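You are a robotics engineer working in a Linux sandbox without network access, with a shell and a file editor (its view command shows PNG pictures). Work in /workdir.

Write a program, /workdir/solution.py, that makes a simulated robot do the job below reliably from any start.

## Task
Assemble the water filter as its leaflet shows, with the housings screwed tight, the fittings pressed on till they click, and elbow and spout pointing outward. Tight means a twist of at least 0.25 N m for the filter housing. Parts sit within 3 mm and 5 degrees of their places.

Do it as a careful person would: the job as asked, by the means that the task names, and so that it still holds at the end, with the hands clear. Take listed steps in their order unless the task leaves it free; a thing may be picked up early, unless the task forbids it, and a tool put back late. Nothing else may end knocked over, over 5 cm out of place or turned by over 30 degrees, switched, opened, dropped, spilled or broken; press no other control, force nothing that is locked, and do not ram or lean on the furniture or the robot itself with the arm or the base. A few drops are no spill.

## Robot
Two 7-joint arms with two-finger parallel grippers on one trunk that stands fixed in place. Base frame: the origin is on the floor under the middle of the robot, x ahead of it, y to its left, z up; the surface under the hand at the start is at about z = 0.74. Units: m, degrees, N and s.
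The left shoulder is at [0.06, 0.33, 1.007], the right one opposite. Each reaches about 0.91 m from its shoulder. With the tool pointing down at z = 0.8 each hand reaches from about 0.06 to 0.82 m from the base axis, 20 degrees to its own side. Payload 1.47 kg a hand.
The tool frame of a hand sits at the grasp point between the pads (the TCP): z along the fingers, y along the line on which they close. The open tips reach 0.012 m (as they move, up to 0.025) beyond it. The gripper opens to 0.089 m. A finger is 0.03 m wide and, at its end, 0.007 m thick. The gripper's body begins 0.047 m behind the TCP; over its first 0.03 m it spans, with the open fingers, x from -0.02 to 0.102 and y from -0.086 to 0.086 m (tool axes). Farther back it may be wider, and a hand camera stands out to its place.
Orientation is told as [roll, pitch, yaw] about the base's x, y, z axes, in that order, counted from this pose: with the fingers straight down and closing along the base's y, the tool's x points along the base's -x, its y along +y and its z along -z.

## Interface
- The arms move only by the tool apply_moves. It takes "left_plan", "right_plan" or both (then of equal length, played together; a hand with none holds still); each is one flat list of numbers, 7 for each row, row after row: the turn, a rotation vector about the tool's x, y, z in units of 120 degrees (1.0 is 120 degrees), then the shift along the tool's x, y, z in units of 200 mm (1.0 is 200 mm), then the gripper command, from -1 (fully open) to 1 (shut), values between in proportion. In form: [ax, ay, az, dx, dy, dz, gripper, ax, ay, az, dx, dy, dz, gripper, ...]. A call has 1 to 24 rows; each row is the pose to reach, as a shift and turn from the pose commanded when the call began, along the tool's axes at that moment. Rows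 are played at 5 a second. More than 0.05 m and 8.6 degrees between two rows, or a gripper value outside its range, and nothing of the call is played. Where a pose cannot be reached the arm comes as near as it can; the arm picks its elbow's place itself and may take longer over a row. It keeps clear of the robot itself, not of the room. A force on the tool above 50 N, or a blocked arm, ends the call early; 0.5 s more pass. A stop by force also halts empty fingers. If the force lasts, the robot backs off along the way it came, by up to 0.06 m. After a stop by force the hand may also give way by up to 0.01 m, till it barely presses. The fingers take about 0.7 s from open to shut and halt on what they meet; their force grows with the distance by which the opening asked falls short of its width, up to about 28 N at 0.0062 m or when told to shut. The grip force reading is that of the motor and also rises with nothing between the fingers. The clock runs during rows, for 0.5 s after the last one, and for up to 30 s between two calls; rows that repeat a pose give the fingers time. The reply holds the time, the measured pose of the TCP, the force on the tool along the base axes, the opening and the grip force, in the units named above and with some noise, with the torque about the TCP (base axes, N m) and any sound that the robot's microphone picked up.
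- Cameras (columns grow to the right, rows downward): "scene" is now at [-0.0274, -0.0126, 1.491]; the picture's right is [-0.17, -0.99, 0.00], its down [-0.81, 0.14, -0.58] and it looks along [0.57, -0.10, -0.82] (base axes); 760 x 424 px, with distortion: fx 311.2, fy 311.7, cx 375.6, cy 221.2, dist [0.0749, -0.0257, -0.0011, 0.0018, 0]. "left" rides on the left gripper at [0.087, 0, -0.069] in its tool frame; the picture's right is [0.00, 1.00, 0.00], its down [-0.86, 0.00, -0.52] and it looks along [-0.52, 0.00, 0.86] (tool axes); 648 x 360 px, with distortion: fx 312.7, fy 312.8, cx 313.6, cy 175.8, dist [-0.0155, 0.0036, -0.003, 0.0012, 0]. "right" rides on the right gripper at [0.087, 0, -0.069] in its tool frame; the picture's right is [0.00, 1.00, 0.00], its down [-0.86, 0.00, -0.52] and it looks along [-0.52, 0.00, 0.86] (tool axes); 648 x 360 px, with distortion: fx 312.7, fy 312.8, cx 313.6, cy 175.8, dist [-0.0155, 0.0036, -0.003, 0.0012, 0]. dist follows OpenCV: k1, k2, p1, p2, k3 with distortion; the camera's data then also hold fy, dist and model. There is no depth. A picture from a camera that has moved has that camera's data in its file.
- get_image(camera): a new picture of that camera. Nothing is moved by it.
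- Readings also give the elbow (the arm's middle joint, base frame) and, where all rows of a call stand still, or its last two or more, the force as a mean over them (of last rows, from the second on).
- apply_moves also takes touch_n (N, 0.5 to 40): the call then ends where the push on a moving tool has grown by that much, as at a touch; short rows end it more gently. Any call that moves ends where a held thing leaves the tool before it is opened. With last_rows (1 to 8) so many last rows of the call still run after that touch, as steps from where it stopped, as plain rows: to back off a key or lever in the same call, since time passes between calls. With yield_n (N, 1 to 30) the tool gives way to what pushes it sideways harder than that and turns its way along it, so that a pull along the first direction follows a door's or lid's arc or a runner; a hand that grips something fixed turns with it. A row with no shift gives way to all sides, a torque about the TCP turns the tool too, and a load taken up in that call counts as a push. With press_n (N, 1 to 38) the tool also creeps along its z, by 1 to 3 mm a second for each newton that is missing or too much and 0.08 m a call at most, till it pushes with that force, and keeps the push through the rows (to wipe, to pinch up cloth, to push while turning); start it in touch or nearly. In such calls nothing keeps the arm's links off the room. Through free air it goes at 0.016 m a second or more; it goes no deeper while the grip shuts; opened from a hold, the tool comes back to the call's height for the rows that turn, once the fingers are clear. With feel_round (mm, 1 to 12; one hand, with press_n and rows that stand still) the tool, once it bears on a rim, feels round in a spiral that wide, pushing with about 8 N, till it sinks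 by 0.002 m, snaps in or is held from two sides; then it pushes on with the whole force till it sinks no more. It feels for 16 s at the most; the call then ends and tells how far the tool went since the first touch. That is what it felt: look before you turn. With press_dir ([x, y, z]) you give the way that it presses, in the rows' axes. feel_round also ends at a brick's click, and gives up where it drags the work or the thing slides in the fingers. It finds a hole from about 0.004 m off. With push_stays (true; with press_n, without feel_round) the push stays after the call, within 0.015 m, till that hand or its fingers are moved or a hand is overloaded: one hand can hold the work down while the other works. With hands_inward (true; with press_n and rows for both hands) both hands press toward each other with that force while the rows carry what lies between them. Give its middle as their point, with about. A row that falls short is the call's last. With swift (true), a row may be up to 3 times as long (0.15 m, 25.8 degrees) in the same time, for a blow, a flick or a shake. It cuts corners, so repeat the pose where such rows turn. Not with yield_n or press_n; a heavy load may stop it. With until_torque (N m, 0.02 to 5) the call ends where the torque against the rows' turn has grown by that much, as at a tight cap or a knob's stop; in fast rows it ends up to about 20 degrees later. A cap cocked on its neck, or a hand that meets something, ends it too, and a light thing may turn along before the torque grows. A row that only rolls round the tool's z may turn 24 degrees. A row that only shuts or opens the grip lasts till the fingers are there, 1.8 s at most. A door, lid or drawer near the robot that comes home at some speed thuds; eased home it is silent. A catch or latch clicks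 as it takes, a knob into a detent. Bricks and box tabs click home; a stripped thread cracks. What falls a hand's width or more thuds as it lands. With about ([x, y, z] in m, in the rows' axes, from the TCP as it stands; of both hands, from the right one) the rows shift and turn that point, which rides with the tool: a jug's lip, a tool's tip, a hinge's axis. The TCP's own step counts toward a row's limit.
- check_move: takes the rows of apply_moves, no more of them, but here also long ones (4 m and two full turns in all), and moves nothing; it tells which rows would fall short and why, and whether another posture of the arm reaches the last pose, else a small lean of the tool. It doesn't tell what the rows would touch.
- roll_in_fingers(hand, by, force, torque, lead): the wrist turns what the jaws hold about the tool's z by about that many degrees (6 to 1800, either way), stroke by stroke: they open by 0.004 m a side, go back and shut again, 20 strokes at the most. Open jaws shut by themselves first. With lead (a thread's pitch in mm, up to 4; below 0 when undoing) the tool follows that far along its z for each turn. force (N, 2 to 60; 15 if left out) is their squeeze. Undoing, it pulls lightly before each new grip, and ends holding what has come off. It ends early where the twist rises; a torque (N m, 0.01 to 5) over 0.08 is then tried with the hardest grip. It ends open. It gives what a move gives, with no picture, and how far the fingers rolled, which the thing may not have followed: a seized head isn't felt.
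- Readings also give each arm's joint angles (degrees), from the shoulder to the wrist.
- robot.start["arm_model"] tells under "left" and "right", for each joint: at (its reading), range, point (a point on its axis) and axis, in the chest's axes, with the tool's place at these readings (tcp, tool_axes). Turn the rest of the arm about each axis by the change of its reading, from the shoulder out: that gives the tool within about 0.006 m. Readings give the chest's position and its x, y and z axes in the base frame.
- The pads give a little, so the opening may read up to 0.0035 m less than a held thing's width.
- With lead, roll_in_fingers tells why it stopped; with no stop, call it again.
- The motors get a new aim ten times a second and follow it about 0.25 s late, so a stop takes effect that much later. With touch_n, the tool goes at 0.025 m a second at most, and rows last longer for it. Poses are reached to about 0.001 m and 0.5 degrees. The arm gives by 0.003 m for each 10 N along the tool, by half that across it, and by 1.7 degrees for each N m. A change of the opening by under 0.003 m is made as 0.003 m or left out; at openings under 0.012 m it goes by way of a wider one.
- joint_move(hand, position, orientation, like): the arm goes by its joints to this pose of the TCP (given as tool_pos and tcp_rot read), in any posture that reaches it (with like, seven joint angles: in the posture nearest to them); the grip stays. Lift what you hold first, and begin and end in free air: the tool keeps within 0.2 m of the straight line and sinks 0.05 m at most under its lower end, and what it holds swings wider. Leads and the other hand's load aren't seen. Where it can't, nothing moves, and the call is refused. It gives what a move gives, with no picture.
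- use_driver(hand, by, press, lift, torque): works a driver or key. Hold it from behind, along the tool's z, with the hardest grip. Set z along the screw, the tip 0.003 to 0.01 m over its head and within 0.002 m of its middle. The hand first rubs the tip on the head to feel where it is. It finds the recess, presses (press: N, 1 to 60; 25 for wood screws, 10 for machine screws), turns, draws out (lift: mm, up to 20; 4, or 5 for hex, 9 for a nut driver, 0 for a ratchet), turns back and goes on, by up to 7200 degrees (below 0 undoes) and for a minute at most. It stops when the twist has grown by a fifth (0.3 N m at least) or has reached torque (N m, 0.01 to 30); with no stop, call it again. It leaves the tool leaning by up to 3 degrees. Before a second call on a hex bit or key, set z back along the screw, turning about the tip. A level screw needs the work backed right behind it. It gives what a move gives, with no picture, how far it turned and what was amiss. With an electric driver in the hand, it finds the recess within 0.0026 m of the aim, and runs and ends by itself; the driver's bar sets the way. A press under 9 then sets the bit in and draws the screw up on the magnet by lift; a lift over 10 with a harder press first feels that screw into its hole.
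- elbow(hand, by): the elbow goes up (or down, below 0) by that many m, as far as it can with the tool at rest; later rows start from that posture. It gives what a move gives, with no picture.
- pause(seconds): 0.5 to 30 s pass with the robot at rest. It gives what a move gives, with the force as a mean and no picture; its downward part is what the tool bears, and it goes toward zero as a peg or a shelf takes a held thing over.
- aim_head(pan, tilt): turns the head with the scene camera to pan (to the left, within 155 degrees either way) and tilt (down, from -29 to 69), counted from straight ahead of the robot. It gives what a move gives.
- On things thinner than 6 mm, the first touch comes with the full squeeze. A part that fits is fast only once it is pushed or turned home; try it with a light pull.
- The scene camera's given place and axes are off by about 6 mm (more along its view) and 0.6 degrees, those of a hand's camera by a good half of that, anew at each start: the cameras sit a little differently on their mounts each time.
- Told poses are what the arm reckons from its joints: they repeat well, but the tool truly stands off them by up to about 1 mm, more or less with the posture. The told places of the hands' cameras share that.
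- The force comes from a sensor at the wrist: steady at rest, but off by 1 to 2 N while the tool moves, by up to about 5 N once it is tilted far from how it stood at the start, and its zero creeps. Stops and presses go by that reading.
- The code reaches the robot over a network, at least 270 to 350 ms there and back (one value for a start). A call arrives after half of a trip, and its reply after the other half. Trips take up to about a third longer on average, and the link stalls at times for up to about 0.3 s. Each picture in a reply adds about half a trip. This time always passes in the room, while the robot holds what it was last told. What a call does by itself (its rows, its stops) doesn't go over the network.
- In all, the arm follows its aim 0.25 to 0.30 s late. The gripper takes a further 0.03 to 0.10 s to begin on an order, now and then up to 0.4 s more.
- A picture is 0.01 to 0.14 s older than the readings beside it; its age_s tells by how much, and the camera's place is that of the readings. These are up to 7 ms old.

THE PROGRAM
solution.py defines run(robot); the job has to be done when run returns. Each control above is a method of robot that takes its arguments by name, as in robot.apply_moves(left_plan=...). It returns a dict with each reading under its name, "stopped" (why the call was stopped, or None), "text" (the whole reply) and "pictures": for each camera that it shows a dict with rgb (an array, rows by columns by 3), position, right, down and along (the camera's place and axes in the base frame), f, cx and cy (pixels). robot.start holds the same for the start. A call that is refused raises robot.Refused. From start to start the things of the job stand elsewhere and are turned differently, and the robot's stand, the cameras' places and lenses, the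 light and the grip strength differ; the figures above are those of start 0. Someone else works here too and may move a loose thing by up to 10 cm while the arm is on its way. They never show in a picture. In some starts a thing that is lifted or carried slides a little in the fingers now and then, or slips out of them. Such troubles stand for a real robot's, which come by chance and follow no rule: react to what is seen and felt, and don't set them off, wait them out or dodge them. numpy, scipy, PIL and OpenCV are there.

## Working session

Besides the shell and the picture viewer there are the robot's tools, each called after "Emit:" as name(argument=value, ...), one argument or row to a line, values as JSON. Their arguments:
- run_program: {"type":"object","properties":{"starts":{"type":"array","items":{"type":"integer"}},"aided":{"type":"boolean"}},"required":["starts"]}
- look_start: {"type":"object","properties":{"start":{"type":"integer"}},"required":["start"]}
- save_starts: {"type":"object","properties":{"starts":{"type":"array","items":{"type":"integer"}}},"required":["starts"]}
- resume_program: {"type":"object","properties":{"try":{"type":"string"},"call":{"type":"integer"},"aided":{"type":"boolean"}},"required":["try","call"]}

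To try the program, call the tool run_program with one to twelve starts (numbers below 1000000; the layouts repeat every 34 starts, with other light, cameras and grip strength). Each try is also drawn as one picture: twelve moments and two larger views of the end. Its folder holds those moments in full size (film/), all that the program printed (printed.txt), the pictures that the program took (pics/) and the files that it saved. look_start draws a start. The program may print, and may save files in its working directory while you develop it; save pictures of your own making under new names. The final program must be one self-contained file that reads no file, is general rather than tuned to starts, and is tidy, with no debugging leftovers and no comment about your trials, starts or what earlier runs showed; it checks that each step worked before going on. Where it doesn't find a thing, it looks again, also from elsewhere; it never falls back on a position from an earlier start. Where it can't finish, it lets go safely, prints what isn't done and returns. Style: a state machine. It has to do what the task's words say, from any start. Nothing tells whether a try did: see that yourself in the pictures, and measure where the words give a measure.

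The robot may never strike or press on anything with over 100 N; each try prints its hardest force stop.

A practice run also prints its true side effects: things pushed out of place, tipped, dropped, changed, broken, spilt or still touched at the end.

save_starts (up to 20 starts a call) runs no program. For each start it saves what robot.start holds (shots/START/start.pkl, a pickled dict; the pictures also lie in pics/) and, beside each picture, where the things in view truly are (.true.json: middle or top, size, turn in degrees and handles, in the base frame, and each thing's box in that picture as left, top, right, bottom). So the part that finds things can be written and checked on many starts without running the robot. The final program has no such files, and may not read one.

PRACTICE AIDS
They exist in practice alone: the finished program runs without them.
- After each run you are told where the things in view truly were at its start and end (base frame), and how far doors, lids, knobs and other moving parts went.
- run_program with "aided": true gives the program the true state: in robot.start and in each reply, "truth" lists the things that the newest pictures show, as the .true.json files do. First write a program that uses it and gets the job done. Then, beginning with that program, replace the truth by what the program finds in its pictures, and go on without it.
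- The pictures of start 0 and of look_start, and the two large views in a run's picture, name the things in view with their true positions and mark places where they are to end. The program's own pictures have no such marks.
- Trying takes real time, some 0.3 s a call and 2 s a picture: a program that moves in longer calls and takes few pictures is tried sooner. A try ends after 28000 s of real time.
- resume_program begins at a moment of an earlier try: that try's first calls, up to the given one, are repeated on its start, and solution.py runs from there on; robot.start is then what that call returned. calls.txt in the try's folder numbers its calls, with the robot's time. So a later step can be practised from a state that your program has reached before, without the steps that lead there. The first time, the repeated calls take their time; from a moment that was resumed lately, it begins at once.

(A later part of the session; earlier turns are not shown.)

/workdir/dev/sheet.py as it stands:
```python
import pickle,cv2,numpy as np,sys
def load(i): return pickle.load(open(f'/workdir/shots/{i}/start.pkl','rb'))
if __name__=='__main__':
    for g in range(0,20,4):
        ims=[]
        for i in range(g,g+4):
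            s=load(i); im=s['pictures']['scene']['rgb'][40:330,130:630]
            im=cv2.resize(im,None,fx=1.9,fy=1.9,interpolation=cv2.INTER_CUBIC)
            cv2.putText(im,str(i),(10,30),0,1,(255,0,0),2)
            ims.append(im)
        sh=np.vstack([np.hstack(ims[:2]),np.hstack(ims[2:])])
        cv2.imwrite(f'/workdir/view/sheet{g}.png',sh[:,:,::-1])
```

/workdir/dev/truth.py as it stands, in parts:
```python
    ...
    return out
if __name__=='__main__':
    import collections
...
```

View /workdir/view/sheet4.png

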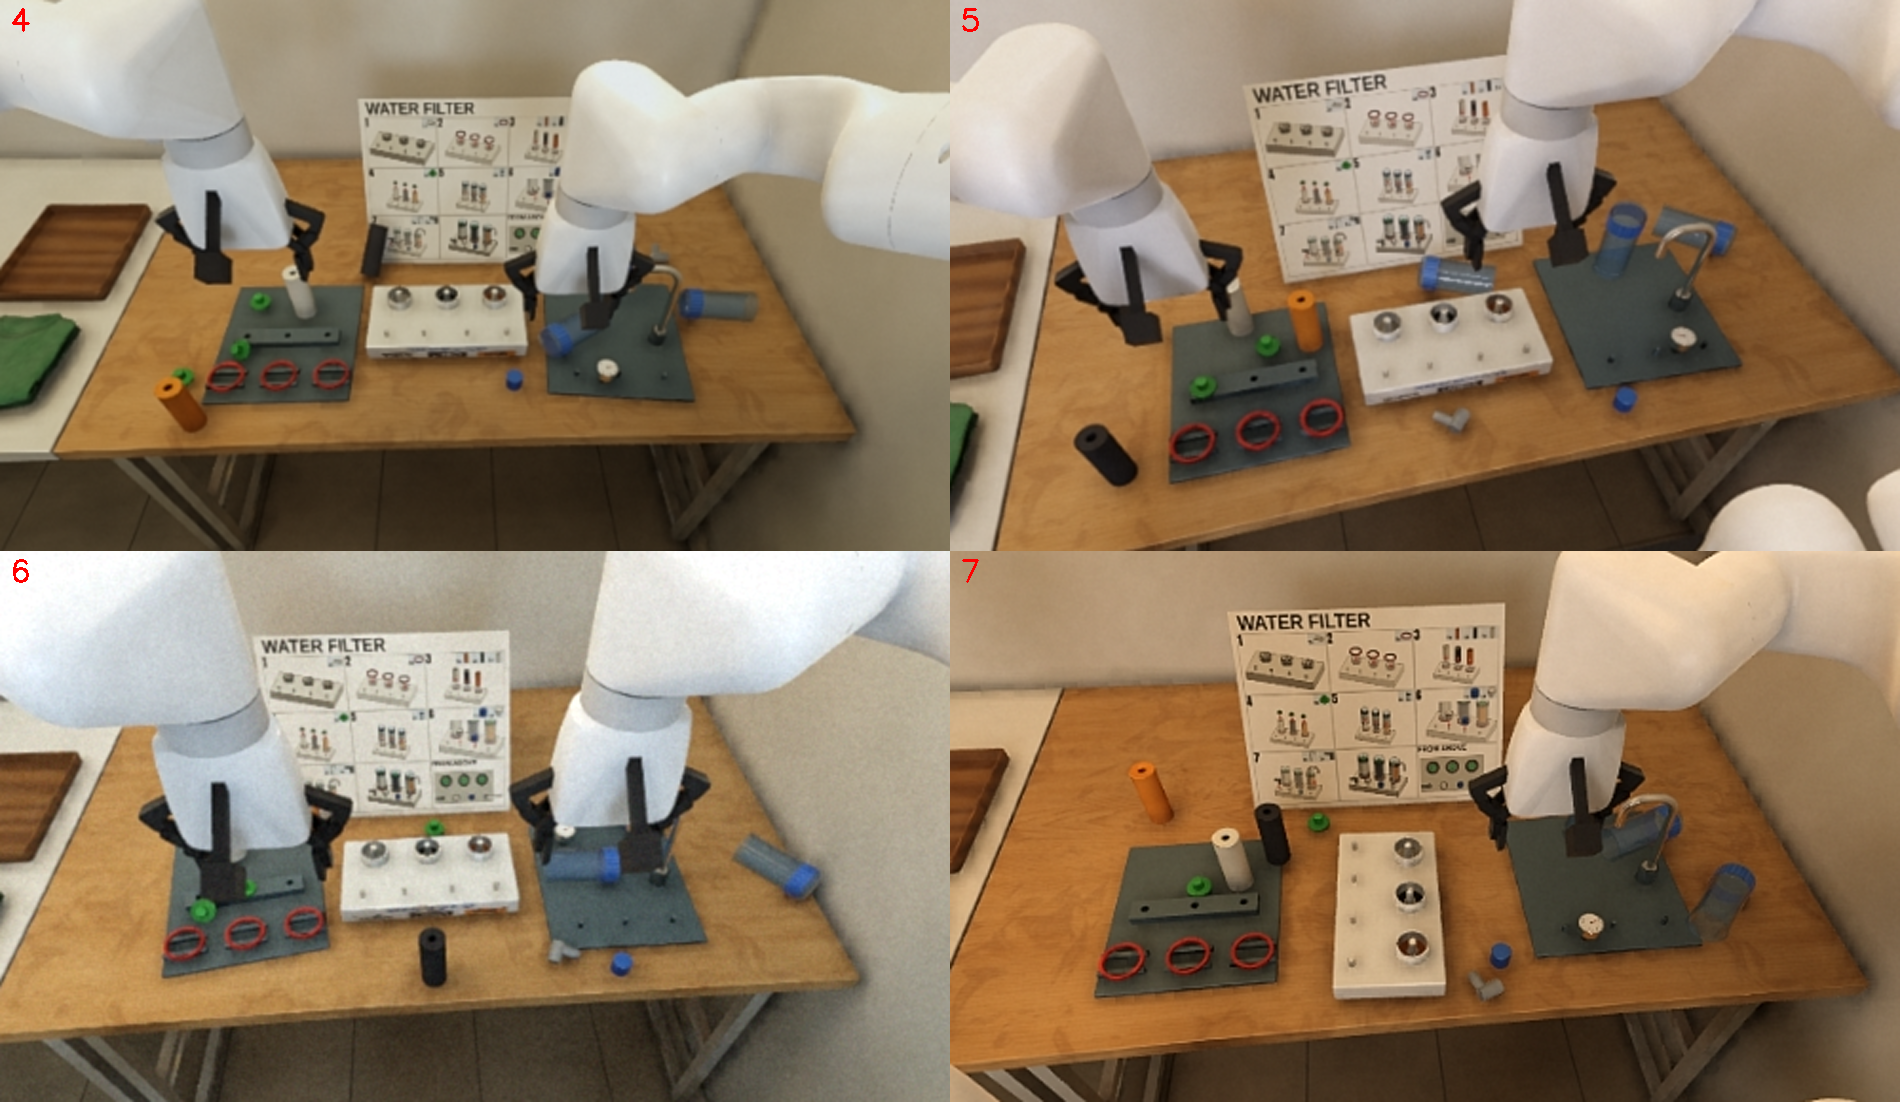

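```bash
cd /workdir; cat > dev/lib0.py <<'E'
import numpy as np, cv2, pickle, time
from scipy.spatial.transform import Rotation as Rot
R0=np.diag([-1.,1.,-1.])
def rpy(r,p,y): return Rot.from_euler('xyz',[r,p,y],degrees=True).as_matrix()@R0
def to_rpy(R): return Rot.from_matrix(R@R0).as_euler('xyz',degrees=True)
class Arm:
    def __init__(s,robot,side):
        s.robot=robot; s.side=side; s.g=-1.; s.take(robot.start); s.sync()
    def take(s,r):
        s.r=r; s.pm=np.array(r[s.side+'_tool_pos']); s.Rm=rpy(*r[s.side+'_tcp_rot'])
        s.F=np.array(r[s.side+'_contact_force']); s.T=np.array(r[s.side+'_wrist_torque']); s.w=r[s.side+'_grip_width']; s.q=np.array(r[s.side+'_joint angles'])
    def sync(s): s.p=s.pm.copy(); s.R=s.Rm.copy()
    def go(s,p=None,R=None,g=None,step=0.04,astep=8,hold=0,**kw):
        p=s.p if p is None else np.array(p,float); R=s.R if R is None else R
        if g is not None: s.g=g
        rv=Rot.from_matrix(s.R.T@R).as_rotvec(); d=p-s.p
        n=max(1,int(np.ceil(np.linalg.norm(d)/step)),int(np.ceil(np.degrees(np.linalg.norm(rv))/astep)))
        poses=[(s.p+d*k/n,s.R@Rot.from_rotvec(rv*k/n).as_matrix()) for k in range(1,n+1)]
        poses+=[poses[-1]]*hold
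        while poses:
            ch,poses=poses[:24],poses[24:]
            rows=[]
            for pp,RR in ch:
                rows+=list(np.degrees(Rot.from_matrix(s.R.T@RR).as_rotvec())/120)+list(s.R.T@(pp-s.p)/0.2)+[s.g]
            r=s.robot.apply_moves(**{s.side+'_plan':[float(x) for x in rows]},**kw)
            s.take(r); s.p,s.R=ch[-1]
            if r['stopped']: s.sync(); break
        return r
    def w2g(s,w): return 1-2*w/0.089
    def pic(s):
        return s.robot.get_image(camera=s.side)['pictures'][s.side]
CAMP=np.array([0.087,0,-0.069]); CAMA=np.array([-0.517,0,0.856])
def look_pose(target,dist,az,el):
    """camera looks at target from azimuth az (direction of view), el degrees from vertical"""
    R=rpy(0,-(el-31.13),az)
    c=np.array(target)-dist*(R@CAMA)
    return c-R@CAMP,R
E
cat > dev/e1.py <<'E'
def run(robot):
    L=Arm(robot,'left'); Rr=Arm(robot,'right')
    t=time.time()
    r=Rr.go([0.35,-0.45,1.1])
    print(r['text']); print(list(r['pictures']), time.time()-t)
    # leaflet
    for tgt,d in [([0.80,-0.10,0.90],0.30),([0.82,-0.02,0.95],0.2),([0.82,-0.20,0.95],0.2),([0.78,-0.02,0.83],0.2),([0.78,-0.20,0.83],0.2)]:
        p,R=look_pose(tgt,d,0,70)
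        r=L.go(p,R,hold=2); print(p,L.pm,to_rpy(L.Rm),r['stopped'])
        L.pic()
    print(r['text'])
    L.go([0.45,0.2,1.05],rpy(0,0,0))
    robot.get_image(camera='scene')
    print(robot.check_move(left_plan=[0,0,1.5,0,0,0,-1, 0,0,3,0,0,0,-1])['text'])
    print(robot.check_move(left_plan=[0,0,0,-3,0,0,-1])['text'])
E
cat dev/lib0.py dev/e1.py > solution.py
```

```text
(no output)
```

Emit:
run_program(
  starts=[0],
  aided=true,
)

```text
start 0: the program ran to its end; ended at 21 s after 15 calls; force stops 0; side effects: none; picture: runs/004_start0/film.png
truly, at the start (base frame, m): filter base middle [0.512, -0.115, 0.771], turned 22.0 degrees; sealing ring middle [0.42, 0.292, 0.758], turned -90.0 degrees; sediment cartridge middle [0.619, 0.226, 0.798], turned 162.0 degrees; cartridge plug middle [0.505, 0.275, 0.765], turned -90.0 degrees; sealing ring middle [0.42, 0.205, 0.758], turned -90.0 degrees; carbon cartridge middle [0.457, 0.407, 0.79], turned 21.0 degrees; cartridge plug middle [0.534, 0.133, 0.762], turned 118.0 degrees; sealing ring middle [0.42, 0.118, 0.758], turned -90.0 degrees; resin cartridge middle [0.342, 0.102, 0.79], turned -43.0 degrees; cartridge plug middle [0.591, 0.049, 0.755], turned -43.0 degrees; filter housing middle [0.622, -0.308, 0.776], turned 0.0 degrees; filter housing middle [0.524, -0.341, 0.776], turned -31.0 degrees; filter housing middle [0.534, -0.544, 0.773], turned -90.0 degrees; inlet elbow middle [0.338, -0.341, 0.749], turned 3.0 degrees; pressure gauge middle [0.547, -0.414, 0.765], turned 29.0 degrees; flow knob middle [0.451, -0.475, 0.76], turned -90.0 degrees
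truly, at the end (base frame, m): filter base middle [0.512, -0.115, 0.771], turned 22.0 degrees; sealing ring middle [0.42, 0.292, 0.758], turned -90.0 degrees; sediment cartridge middle [0.619, 0.226, 0.798], turned 162.0 degrees; cartridge plug middle [0.505, 0.275, 0.765], turned -90.0 degrees; sealing ring middle [0.42, 0.205, 0.758], turned -90.0 degrees; carbon cartridge middle [0.457, 0.407, 0.79], turned 21.0 degrees; cartridge plug middle [0.534, 0.133, 0.762], turned 118.0 degrees; sealing ring middle [0.42, 0.118, 0.758], turned -90.0 degrees; resin cartridge middle [0.342, 0.102, 0.79], turned -43.0 degrees; cartridge plug middle [0.591, 0.049, 0.755], turned -43.0 degrees; filter housing middle [0.622, -0.308, 0.776], turned 0.0 degrees; filter housing middle [0.524, -0.341, 0.776], turned -31.0 degrees; filter housing middle [0.534, -0.544, 0.773], turned -90.0 degrees; inlet elbow middle [0.338, -0.341, 0.749], turned 3.0 degrees; pressure gauge middle [0.547, -0.414, 0.765], turned 29.0 degrees; flow knob middle [0.451, -0.475, 0.76], turned -90.0 degrees
43, 1.047]
left_tcp_rot: [-0.1, 0.0, 0.1]
left_contact_force: [-0.1, -0.3, 0.2]
left_wrist_torque: [0.05, -0.02, 0.0]
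left_grip_width: 0.0889
left_grasp_force: 0.0
left_joint angles: [27.2, -6.9, 1.7, 111.3, 0.3, 75.5, -151.1]
left_elbow: [0.0751, 0.321, 1.304]
right_tool_pos: [0.3492, -0.4501, 1.1001]
right_tcp_rot: [0.0, -0.2, 0.0]
right_contact_force: [0.1, -0.3, 0.1]
right_wrist_torque: [0.05, 0.02, 0.0]
right_grip_width: 0.0889
right_grasp_force: 0.0
right_joint angles: [49.7, -52.6, -41.3, 121.4, -32.3, 100.9, -165.2]
right_elbow: [-0.0488, -0.5119, 1.216]
right joints allow a turn about the tool's z of: [360.0, -60.0]
chest position: [0.0002, 0.0001, 1.0071]
chest axes: [[1.0, -0.0001, 0.0001], [0.0001, 1.0, 0.0], [-0.0001, 0.0, 1.0]]
head pan, tilt: [-9.6, 54.9]
[] 1.0162878036499023
[ 0.62912434 -0.1         1.00347926] [ 0.6288 -0.1001  1.0038] [  0.1 -38.9   0.1] None
[ 0.74309525 -0.02        1.01927813] [ 0.7428 -0.0199  1.0193] [ 1.00000000e-01 -3.89000000e+01  1.24240417e-17] None
[ 0.74309525 -0.2         1.01927813] [ 0.742  -0.1191  1.0186] [ -0.1 -38.7   0. ] None
[ 0.70309525 -0.02        0.89927813] [0.7027 0.0609 0.8996] [ -0.1 -38.7   0.1] None
[ 0.70309525 -0.2         0.89927813] [ 0.7018 -0.1191  0.8995] [ -0.1 -38.7   0.1] None
time_s: 15.6
left_tool_pos: [0.7018, -0.1191, 0.8995]
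left_tcp_rot: [-0.1, -38.7, 0.1]
left_contact_force: [-0.9, 0.0, -0.3]
left_mean force: [-0.5, -0.3, -0.19]
left_wrist_torque: [0.01, -0.14, 0.02]
left_grip_width: 0.0889
left_grasp_force: 0.1
left_joint angles: [40.1, 49.8, -1.2, 66.8, -38.3, 38.3, -115.0]
left_elbow: [0.258, 0.1649, 1.156]
right_tool_pos: [0.3496, -0.4502, 1.0999]
right_tcp_rot: [-0.1, 0.0, 0.0]
right_contact_force: [0.1, -0.1, -0.1]
right_mean force: [0.11, -0.03, -0.05]
right_wrist_torque: [0.02, 0.02, 0.0]
right_grip_width: 0.0889
right_grasp_force: 0.0
right_joint angles: [49.9, -52.3, -41.4, 121.3, -32.3, 101.0, -165.3]
right_elbow: [-0.047, -0.5111, 1.217]
left joints allow a turn about the tool's z of: [60.0, -330.0]
chest position: [0.0003, 0.0001, 1.0071]
chest axes: [[1.0, 0.0, 0.0], [0.0, 1.0, 0.0], [0.0, 0.0, 1.0]]
head pan, tilt: [-9.6, 54.9]
left hand would fall short: row 1, 2 (row 1: the arm would meet the robot's body; short by 0.0 m and 109.0 degrees; another posture of the arm reaches the last pose)
left hand would fall short: row 1 (row 1: joint 7 at its end (1 is at the shoulder); short by 0.335 m and 0.0 degrees; no clear posture reaches the last pose from here)
```

```bash
cd /workdir; ls runs/004_start0 runs/004_start0/pics; cat runs/004_start0/calls.txt | cut -c1-300; python3 - <<'E'
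import cv2,glob,numpy as np
fs=sorted(glob.glob('/workdir/runs/004_start0/pics/*left.png'))
print(fs)
ims=[cv2.resize(cv2.imread(f)[::-1,::-1],None,fx=1.5,fy=1.5,interpolation=cv2.INTER_CUBIC) for f in fs[-5:]]
cv2.imwrite('/workdir/view/a.png',np.vstack([np.hstack([ims[0],ims[1]]),np.hstack([ims[2],ims[4]])]))
E
```

```text
runs/004_start0:
calls.txt
film
film.png
pics
printed.txt
solution.py

runs/004_start0/pics:
000_left.json
000_left.png
000_right.json
000_right.png
000_scene.json
000_scene.png
003_left.json
003_left.png
006_left.json
006_left.png
008_left.json
008_left.png
011_left.json
011_left.png
013_left.json
013_left.png
016_scene.json
016_scene.png
1 1.9 s apply_moves
2 4.8 s apply_moves
3 5.1 s get_image
4 7.3 s apply_moves
5 7.6 s get_image
6 9.8 s apply_moves
7 10.0 s get_image
8 12.9 s apply_moves
9 13.2 s get_image
10 15.6 s apply_moves
11 15.9 s get_image
12 19.6 s apply_moves
13 19.9 s get_image
14 20.3 s check_move
15 20.6 s check_move
['/workdir/runs/004_start0/pics/000_left.png', '/workdir/runs/004_start0/pics/003_left.png', '/workdir/runs/004_start0/pics/006_left.png', '/workdir/runs/004_start0/pics/008_left.png', '/workdir/runs/004_start0/pics/011_left.png', '/workdir/runs/004_start0/pics/013_left.png']
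```

View /workdir/view/a.png

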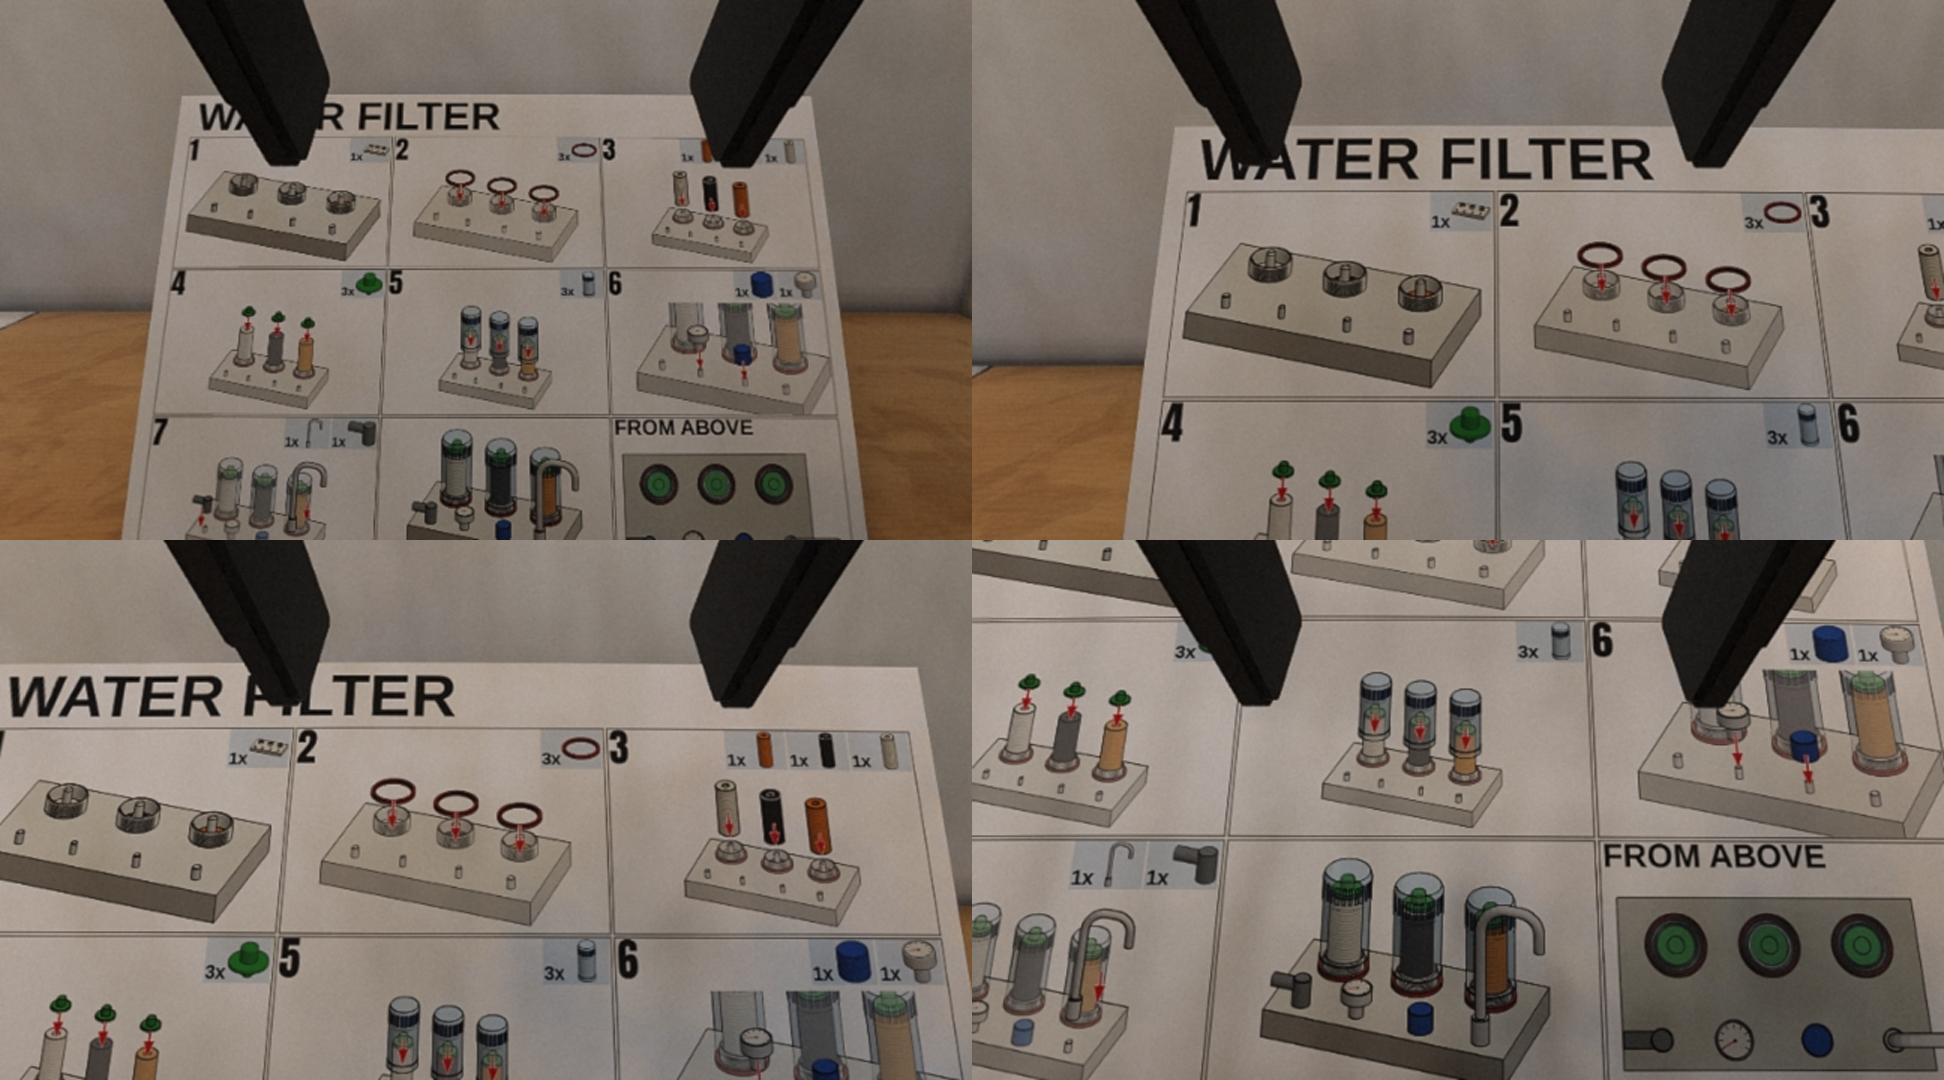

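```bash
cd /workdir; cat > dev/e2.py <<'E'
def run(robot):
    L=Arm(robot,'left'); Rr=Arm(robot,'right')
    def shot(A,tgt,d,az,el):
        p,R=look_pose(tgt,d,az,el)
        if A.p[2]<0.95: A.go(A.p+[0,0,0.95-A.p[2]])
        A.go([p[0],p[1],max(p[2],0.95)],R)
        r=A.go(p,R,hold=2); print(A.side,tgt,np.round(p,3),A.pm,to_rpy(A.Rm).round(1),r['stopped'])
        if np.linalg.norm(A.pm-p)>0.003: print(r['text'][-400:]); A.sync()
        A.pic()
    Rr.go([0.40,-0.5,1.1])
    shot(L,[0.47,-0.09,0.79],0.16,-30,40)
    shot(L,[0.50,-0.11,0.79],0.20,-68,60)
    shot(L,[0.42,0.205,0.758],0.14,0,35)
    shot(L,[0.42,0.205,0.758],0.18,0,55)
    shot(L,[0.53,0.13,0.76],0.16,0,35)
    shot(L,[0.59,0.05,0.755],0.16,-30,50)
    shot(L,[0.342,0.102,0.84],0.14,0,20)
    L.go(L.p+[0,0,0.1]); L.go([0.4,0.3,1.1],rpy(0,0,0))
    shot(Rr,[0.338,-0.341,0.75],0.14,0,25)
    shot(Rr,[0.338,-0.341,0.75],0.16,40,45)
    shot(Rr,[0.50,-0.48,0.83],0.28,0,65)
    shot(Rr,[0.524,-0.341,0.776],0.2,60,40)
    shot(Rr,[0.547,-0.414,0.765],0.2,0,55)
    shot(Rr,[0.45,-0.16,0.78],0.16,30,50)
    Rr.go(Rr.p+[0,0,0.15])
E
cat dev/lib0.py dev/e2.py > solution.py
cat > dev/mont.py <<'E'
import cv2,sys,numpy as np,glob
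def mont(ims,out,cols=3,scale=1.0):
    ims=[cv2.resize(i,None,fx=scale,fy=scale,interpolation=cv2.INTER_CUBIC if scale>1 else cv2.INTER_AREA) if scale!=1 else i for i in ims]
    h=max(i.shape[0] for i in ims); w=max(i.shape[1] for i in ims)
    rows=(len(ims)+cols-1)//cols
    o=np.zeros((rows*h,cols*w,3),np.uint8)
    for k,i in enumerate(ims): o[k//cols*h:k//cols*h+i.shape[0],k%cols*w:k%cols*w+i.shape[1]]=i
    cv2.imwrite(out,o)
if __name__=='__main__':
    out,cols,scale=sys.argv[1],int(sys.argv[2]),float(sys.argv[3])
    ims=[]
    for f in sys.argv[4:]:
        i=cv2.imread(f)
        if 'left' in f or 'right' in f: i=i[::-1,::-1].copy()
        cv2.putText(i,f.split('/')[-1][:-4],(4,14),0,0.45,(0,255,255),1)
        ims.append(i)
    mont(ims,out,cols,scale)
E
```

```text
(no output)
```

Emit:
run_program(
  starts=[0],
)

```text
start 0: the program ran to its end; ended at 83 s after 54 calls; force stops 1, the hardest at 52 N; side effects: none; picture: runs/005_start0/film.png
truly, at the start (base frame, m): filter base middle [0.512, -0.115, 0.771], turned 22.0 degrees; sealing ring middle [0.42, 0.292, 0.758], turned -90.0 degrees; sediment cartridge middle [0.619, 0.226, 0.798], turned 162.0 degrees; cartridge plug middle [0.505, 0.275, 0.765], turned -90.0 degrees; sealing ring middle [0.42, 0.205, 0.758], turned -90.0 degrees; carbon cartridge middle [0.457, 0.407, 0.79], turned 21.0 degrees; cartridge plug middle [0.534, 0.133, 0.762], turned 118.0 degrees; sealing ring middle [0.42, 0.118, 0.758], turned -90.0 degrees; resin cartridge middle [0.342, 0.102, 0.79], turned -43.0 degrees; cartridge plug middle [0.591, 0.049, 0.755], turned -43.0 degrees; filter housing middle [0.622, -0.308, 0.776], turned 0.0 degrees; filter housing middle [0.524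, -0.341, 0.776], turned -31.0 degrees; filter housing middle [0.534, -0.544, 0.773], turned -90.0 degrees; inlet elbow middle [0.338, -0.341, 0.749], turned 3.0 degrees; pressure gauge middle [0.547, -0.414, 0.765], turned 29.0 degrees; flow knob middle [0.451, -0.475, 0.76], turned -90.0 degrees
truly, at the end (base frame, m): filter base middle [0.512, -0.115, 0.771], turned 22.0 degrees; sealing ring middle [0.42, 0.292, 0.758], turned -90.0 degrees; sediment cartridge middle [0.619, 0.226, 0.798], turned 162.0 degrees; cartridge plug middle [0.505, 0.275, 0.765], turned -90.0 degrees; sealing ring middle [0.42, 0.205, 0.758], turned -90.0 degrees; carbon cartridge middle [0.457, 0.407, 0.79], turned 21.0 degrees; cartridge plug middle [0.534, 0.133, 0.762], turned 118.0 degrees; sealing ring middle [0.42, 0.118, 0.758], turned -90.0 degrees; resin cartridge middle [0.342, 0.102, 0.79], turned -43.0 degrees; cartridge plug middle [0.591, 0.049, 0.755], turned -43.0 degrees; filter housing middle [0.622, -0.307, 0.776], turned 0.0 degrees; filter housing middle [0.523, -0.341, 0.776], turned -121.0 degrees; filter housing middle [0.534, -0.544, 0.773], turned -90.0 degrees; inlet elbow middle [0.338, -0.341, 0.749], turned 3.0 degrees; pressure gauge middle [0.547, -0.413, 0.765], turned 29.0 degrees; flow knob middle [0.451, -0.474, 0.76], turned -90.0 degrees
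5  0.0589 0.8207] [ -0.1 -18.8 -29.9] None
left [0.342, 0.102, 0.84] [0.366 0.102 0.887] [0.3663 0.1025 0.8876] [ 0.1 11.2 -0.3] None
right [0.338, -0.341, 0.75] [ 0.358 -0.341  0.799] [ 0.3574 -0.3412  0.7992] [-0.2  6.3 -0.1] None
right [0.338, -0.341, 0.75] [ 0.329 -0.349  0.817] [ 0.3294 -0.3478  0.8497] [  0.1 -13.8  40. ] None
5.3, -175.6]
right_elbow: [-0.0299, -0.5899, 0.894]
right hand out of reach, approached as far as the arm can: row 4 (row 4: joint 2, 7 at its end (1 is at the shoulder); short by 0.032 m and 0.0 degrees)
right joints allow a turn about the tool's z of: [360.0, 0.0]
chest position: [0.0003, 0.0001, 1.0071]
chest axes: [[1.0, 0.0, 0.0], [0.0, 1.0, 0.0], [0.0, 0.0, 1.0]]
head pan, tilt: [-9.6, 54.9]
right [0.5, -0.48, 0.83] [ 0.357 -0.48   0.94 ] [ 0.356  -0.4799  0.9397] [ -0.2 -33.8  -0.1] None
right [0.524, -0.341, 0.776] [ 0.508 -0.369  0.874] [ 0.4498 -0.409   0.9414] [ -3.3 -18.   37.2] None
16.1, -175.4]
right_elbow: [0.1039, -0.6068, 0.906]
right hand out of reach, approached as far as the arm can: row 1 (row 1: joint 2, 7 at its end (1 is at the shoulder); short by 0.029 m and 0.0 degrees)
right joints allow a turn about the tool's z of: [350.0, 0.0]
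chest position: [0.0003, 0.0001, 1.0071]
chest axes: [[1.0, 0.0, 0.0], [0.0, 1.0, 0.0], [0.0, 0.0, 1.0]]
head pan, tilt: [-9.6, 54.9]
right [0.547, -0.414, 0.765] [ 0.491 -0.414  0.852] [ 0.4951 -0.4281  0.9111] [ -3.2 -26.4  -0.3] stopped in row 4 (right hand): the force on the tool passed its limit at 52 N (the readings are from after the stop); the commanded pose is now the measured one
allow a turn about the tool's z of: [310.0, -30.0]
chest position: [0.0004, 0.0, 1.0071]
chest axes: [[1.0, 0.0001, -0.0001], [-0.0001, 1.0, 0.0001], [0.0001, -0.0001, 1.0]]
head pan, tilt: [-9.6, 54.9]
stops so far: 1, the hardest at 52 N
stopped in row 4 (right hand): the force on the tool passed its limit at 52 N (the readings are from after the stop); the commanded pose is now the measured one
right [0.45, -0.16, 0.78] [ 0.434 -0.169  0.846] [ 0.436  -0.1682  0.8506] [  0.8 -19.2  29.6] None
07, -0.02]
right_grip_width: 0.0889
right_grasp_force: 0.1
right_joint angles: [106.8, -87.8, -79.0, 148.4, -92.9, 80.0, -133.2]
right_elbow: [0.194, -0.5949, 1.028]
right joints allow a turn about the tool's z of: [310.0, -40.0]
chest position: [0.0003, 0.0001, 1.0071]
chest axes: [[1.0, 0.0, 0.0], [0.0, 1.0, 0.0], [0.0, 0.0, 1.0]]
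head pan, tilt: [-9.6, 54.9]
stops so far: 1, the hardest at 52 N
```

```bash
cd /workdir; P=runs/005_start0/pics; python3 dev/mont.py view/a.png 3 1.0 $(ls $P/*left.png | tail -n +2) $(ls $P/*right.png | tail -n +2)
```

```text
(no output)
```

View /workdir/view/a.png

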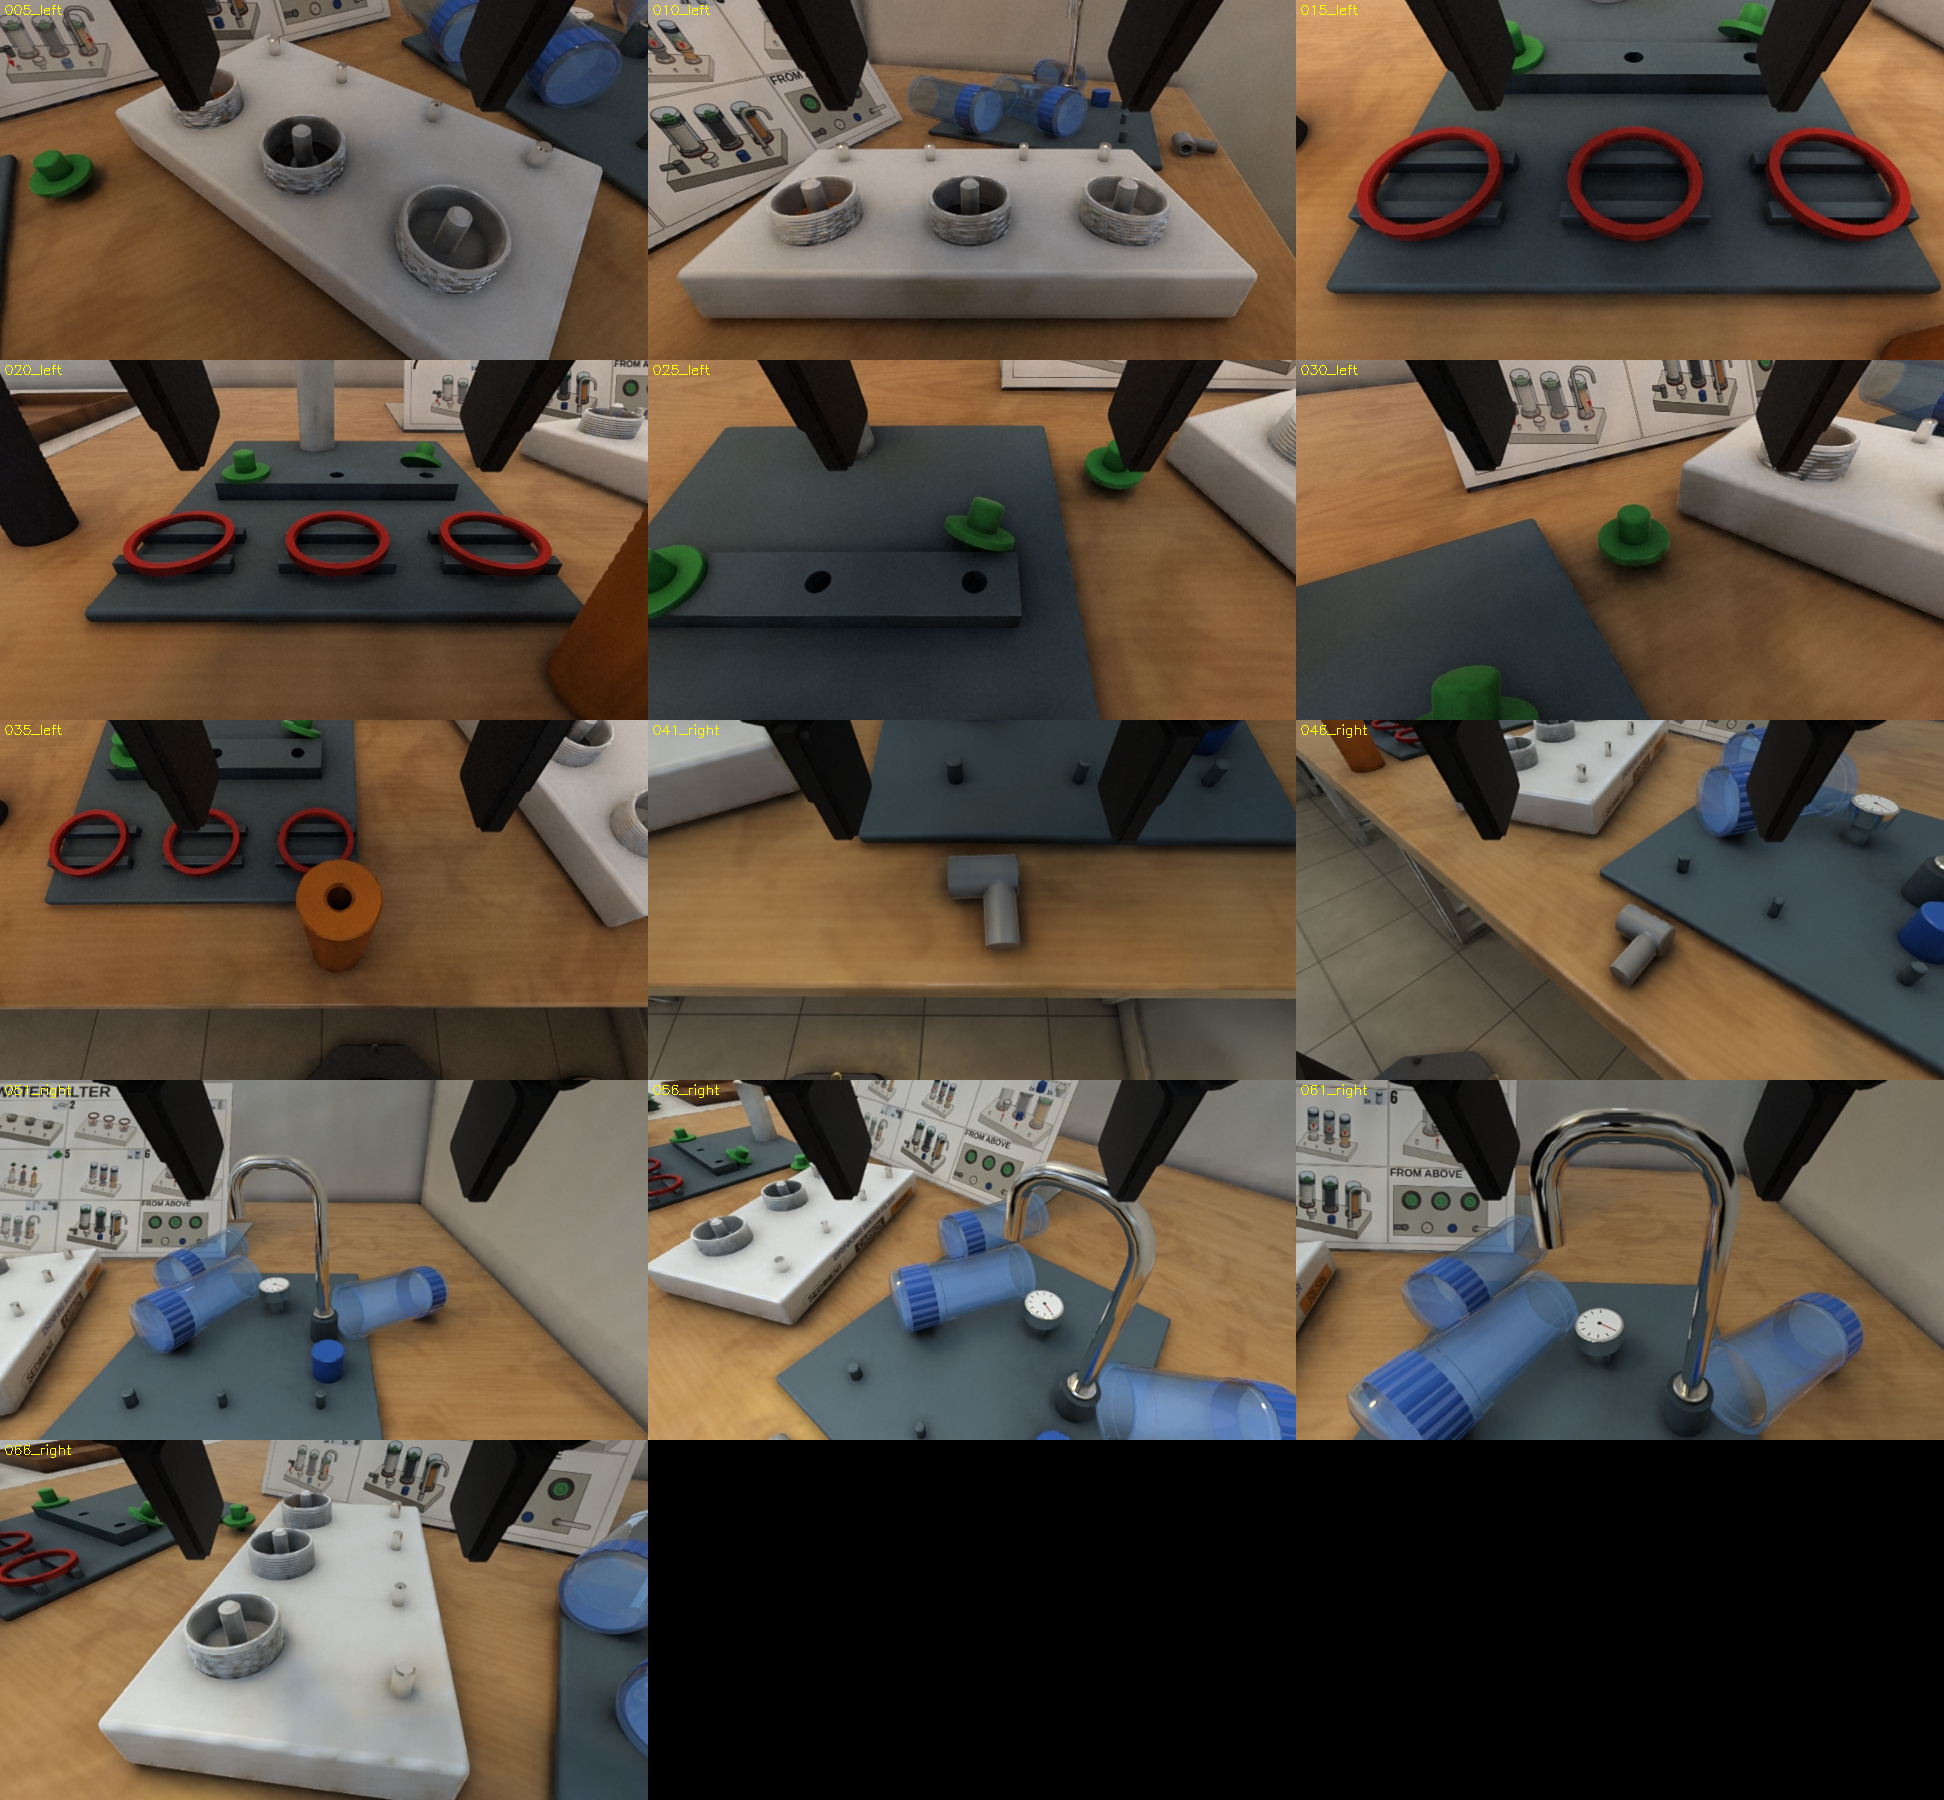

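View /workdir/runs/005_start0/film.png

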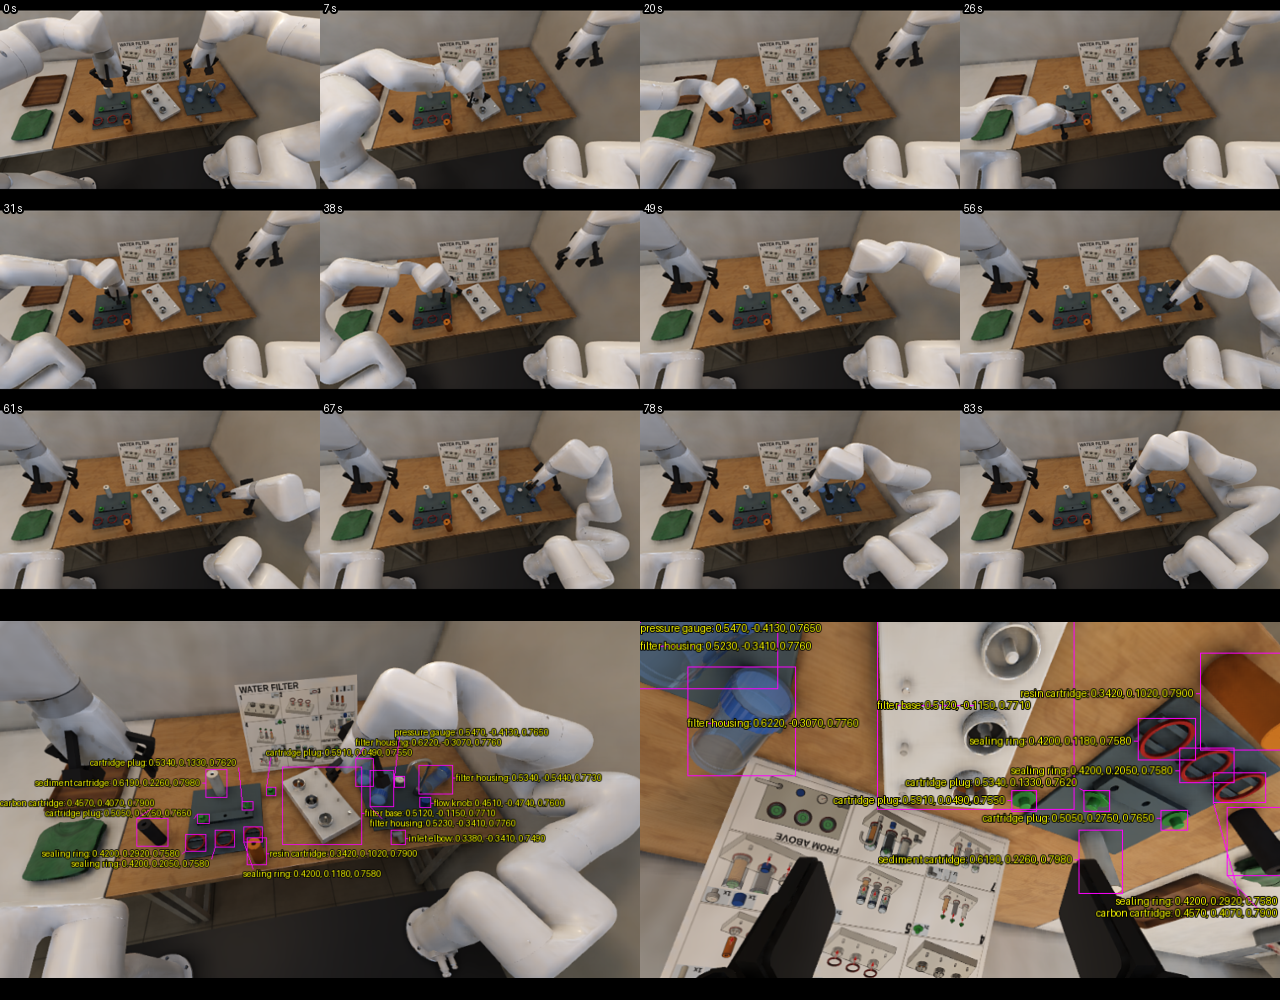

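```bash
cd /workdir; python3 - <<'E'
import sys; sys.path.insert(0,'dev')
from sheet import *; from mont import mont
ims=[]
for i in range(8,38):
    im=load(i)['pictures']['scene']['rgb'][70:320,170:570,::-1].copy()
    cv2.putText(im,str(i),(5,20),0,0.7,(0,0,255),2); ims.append(im)
mont(ims,'view/a.png',5,1.0)
E
```

```text
(no output)
```

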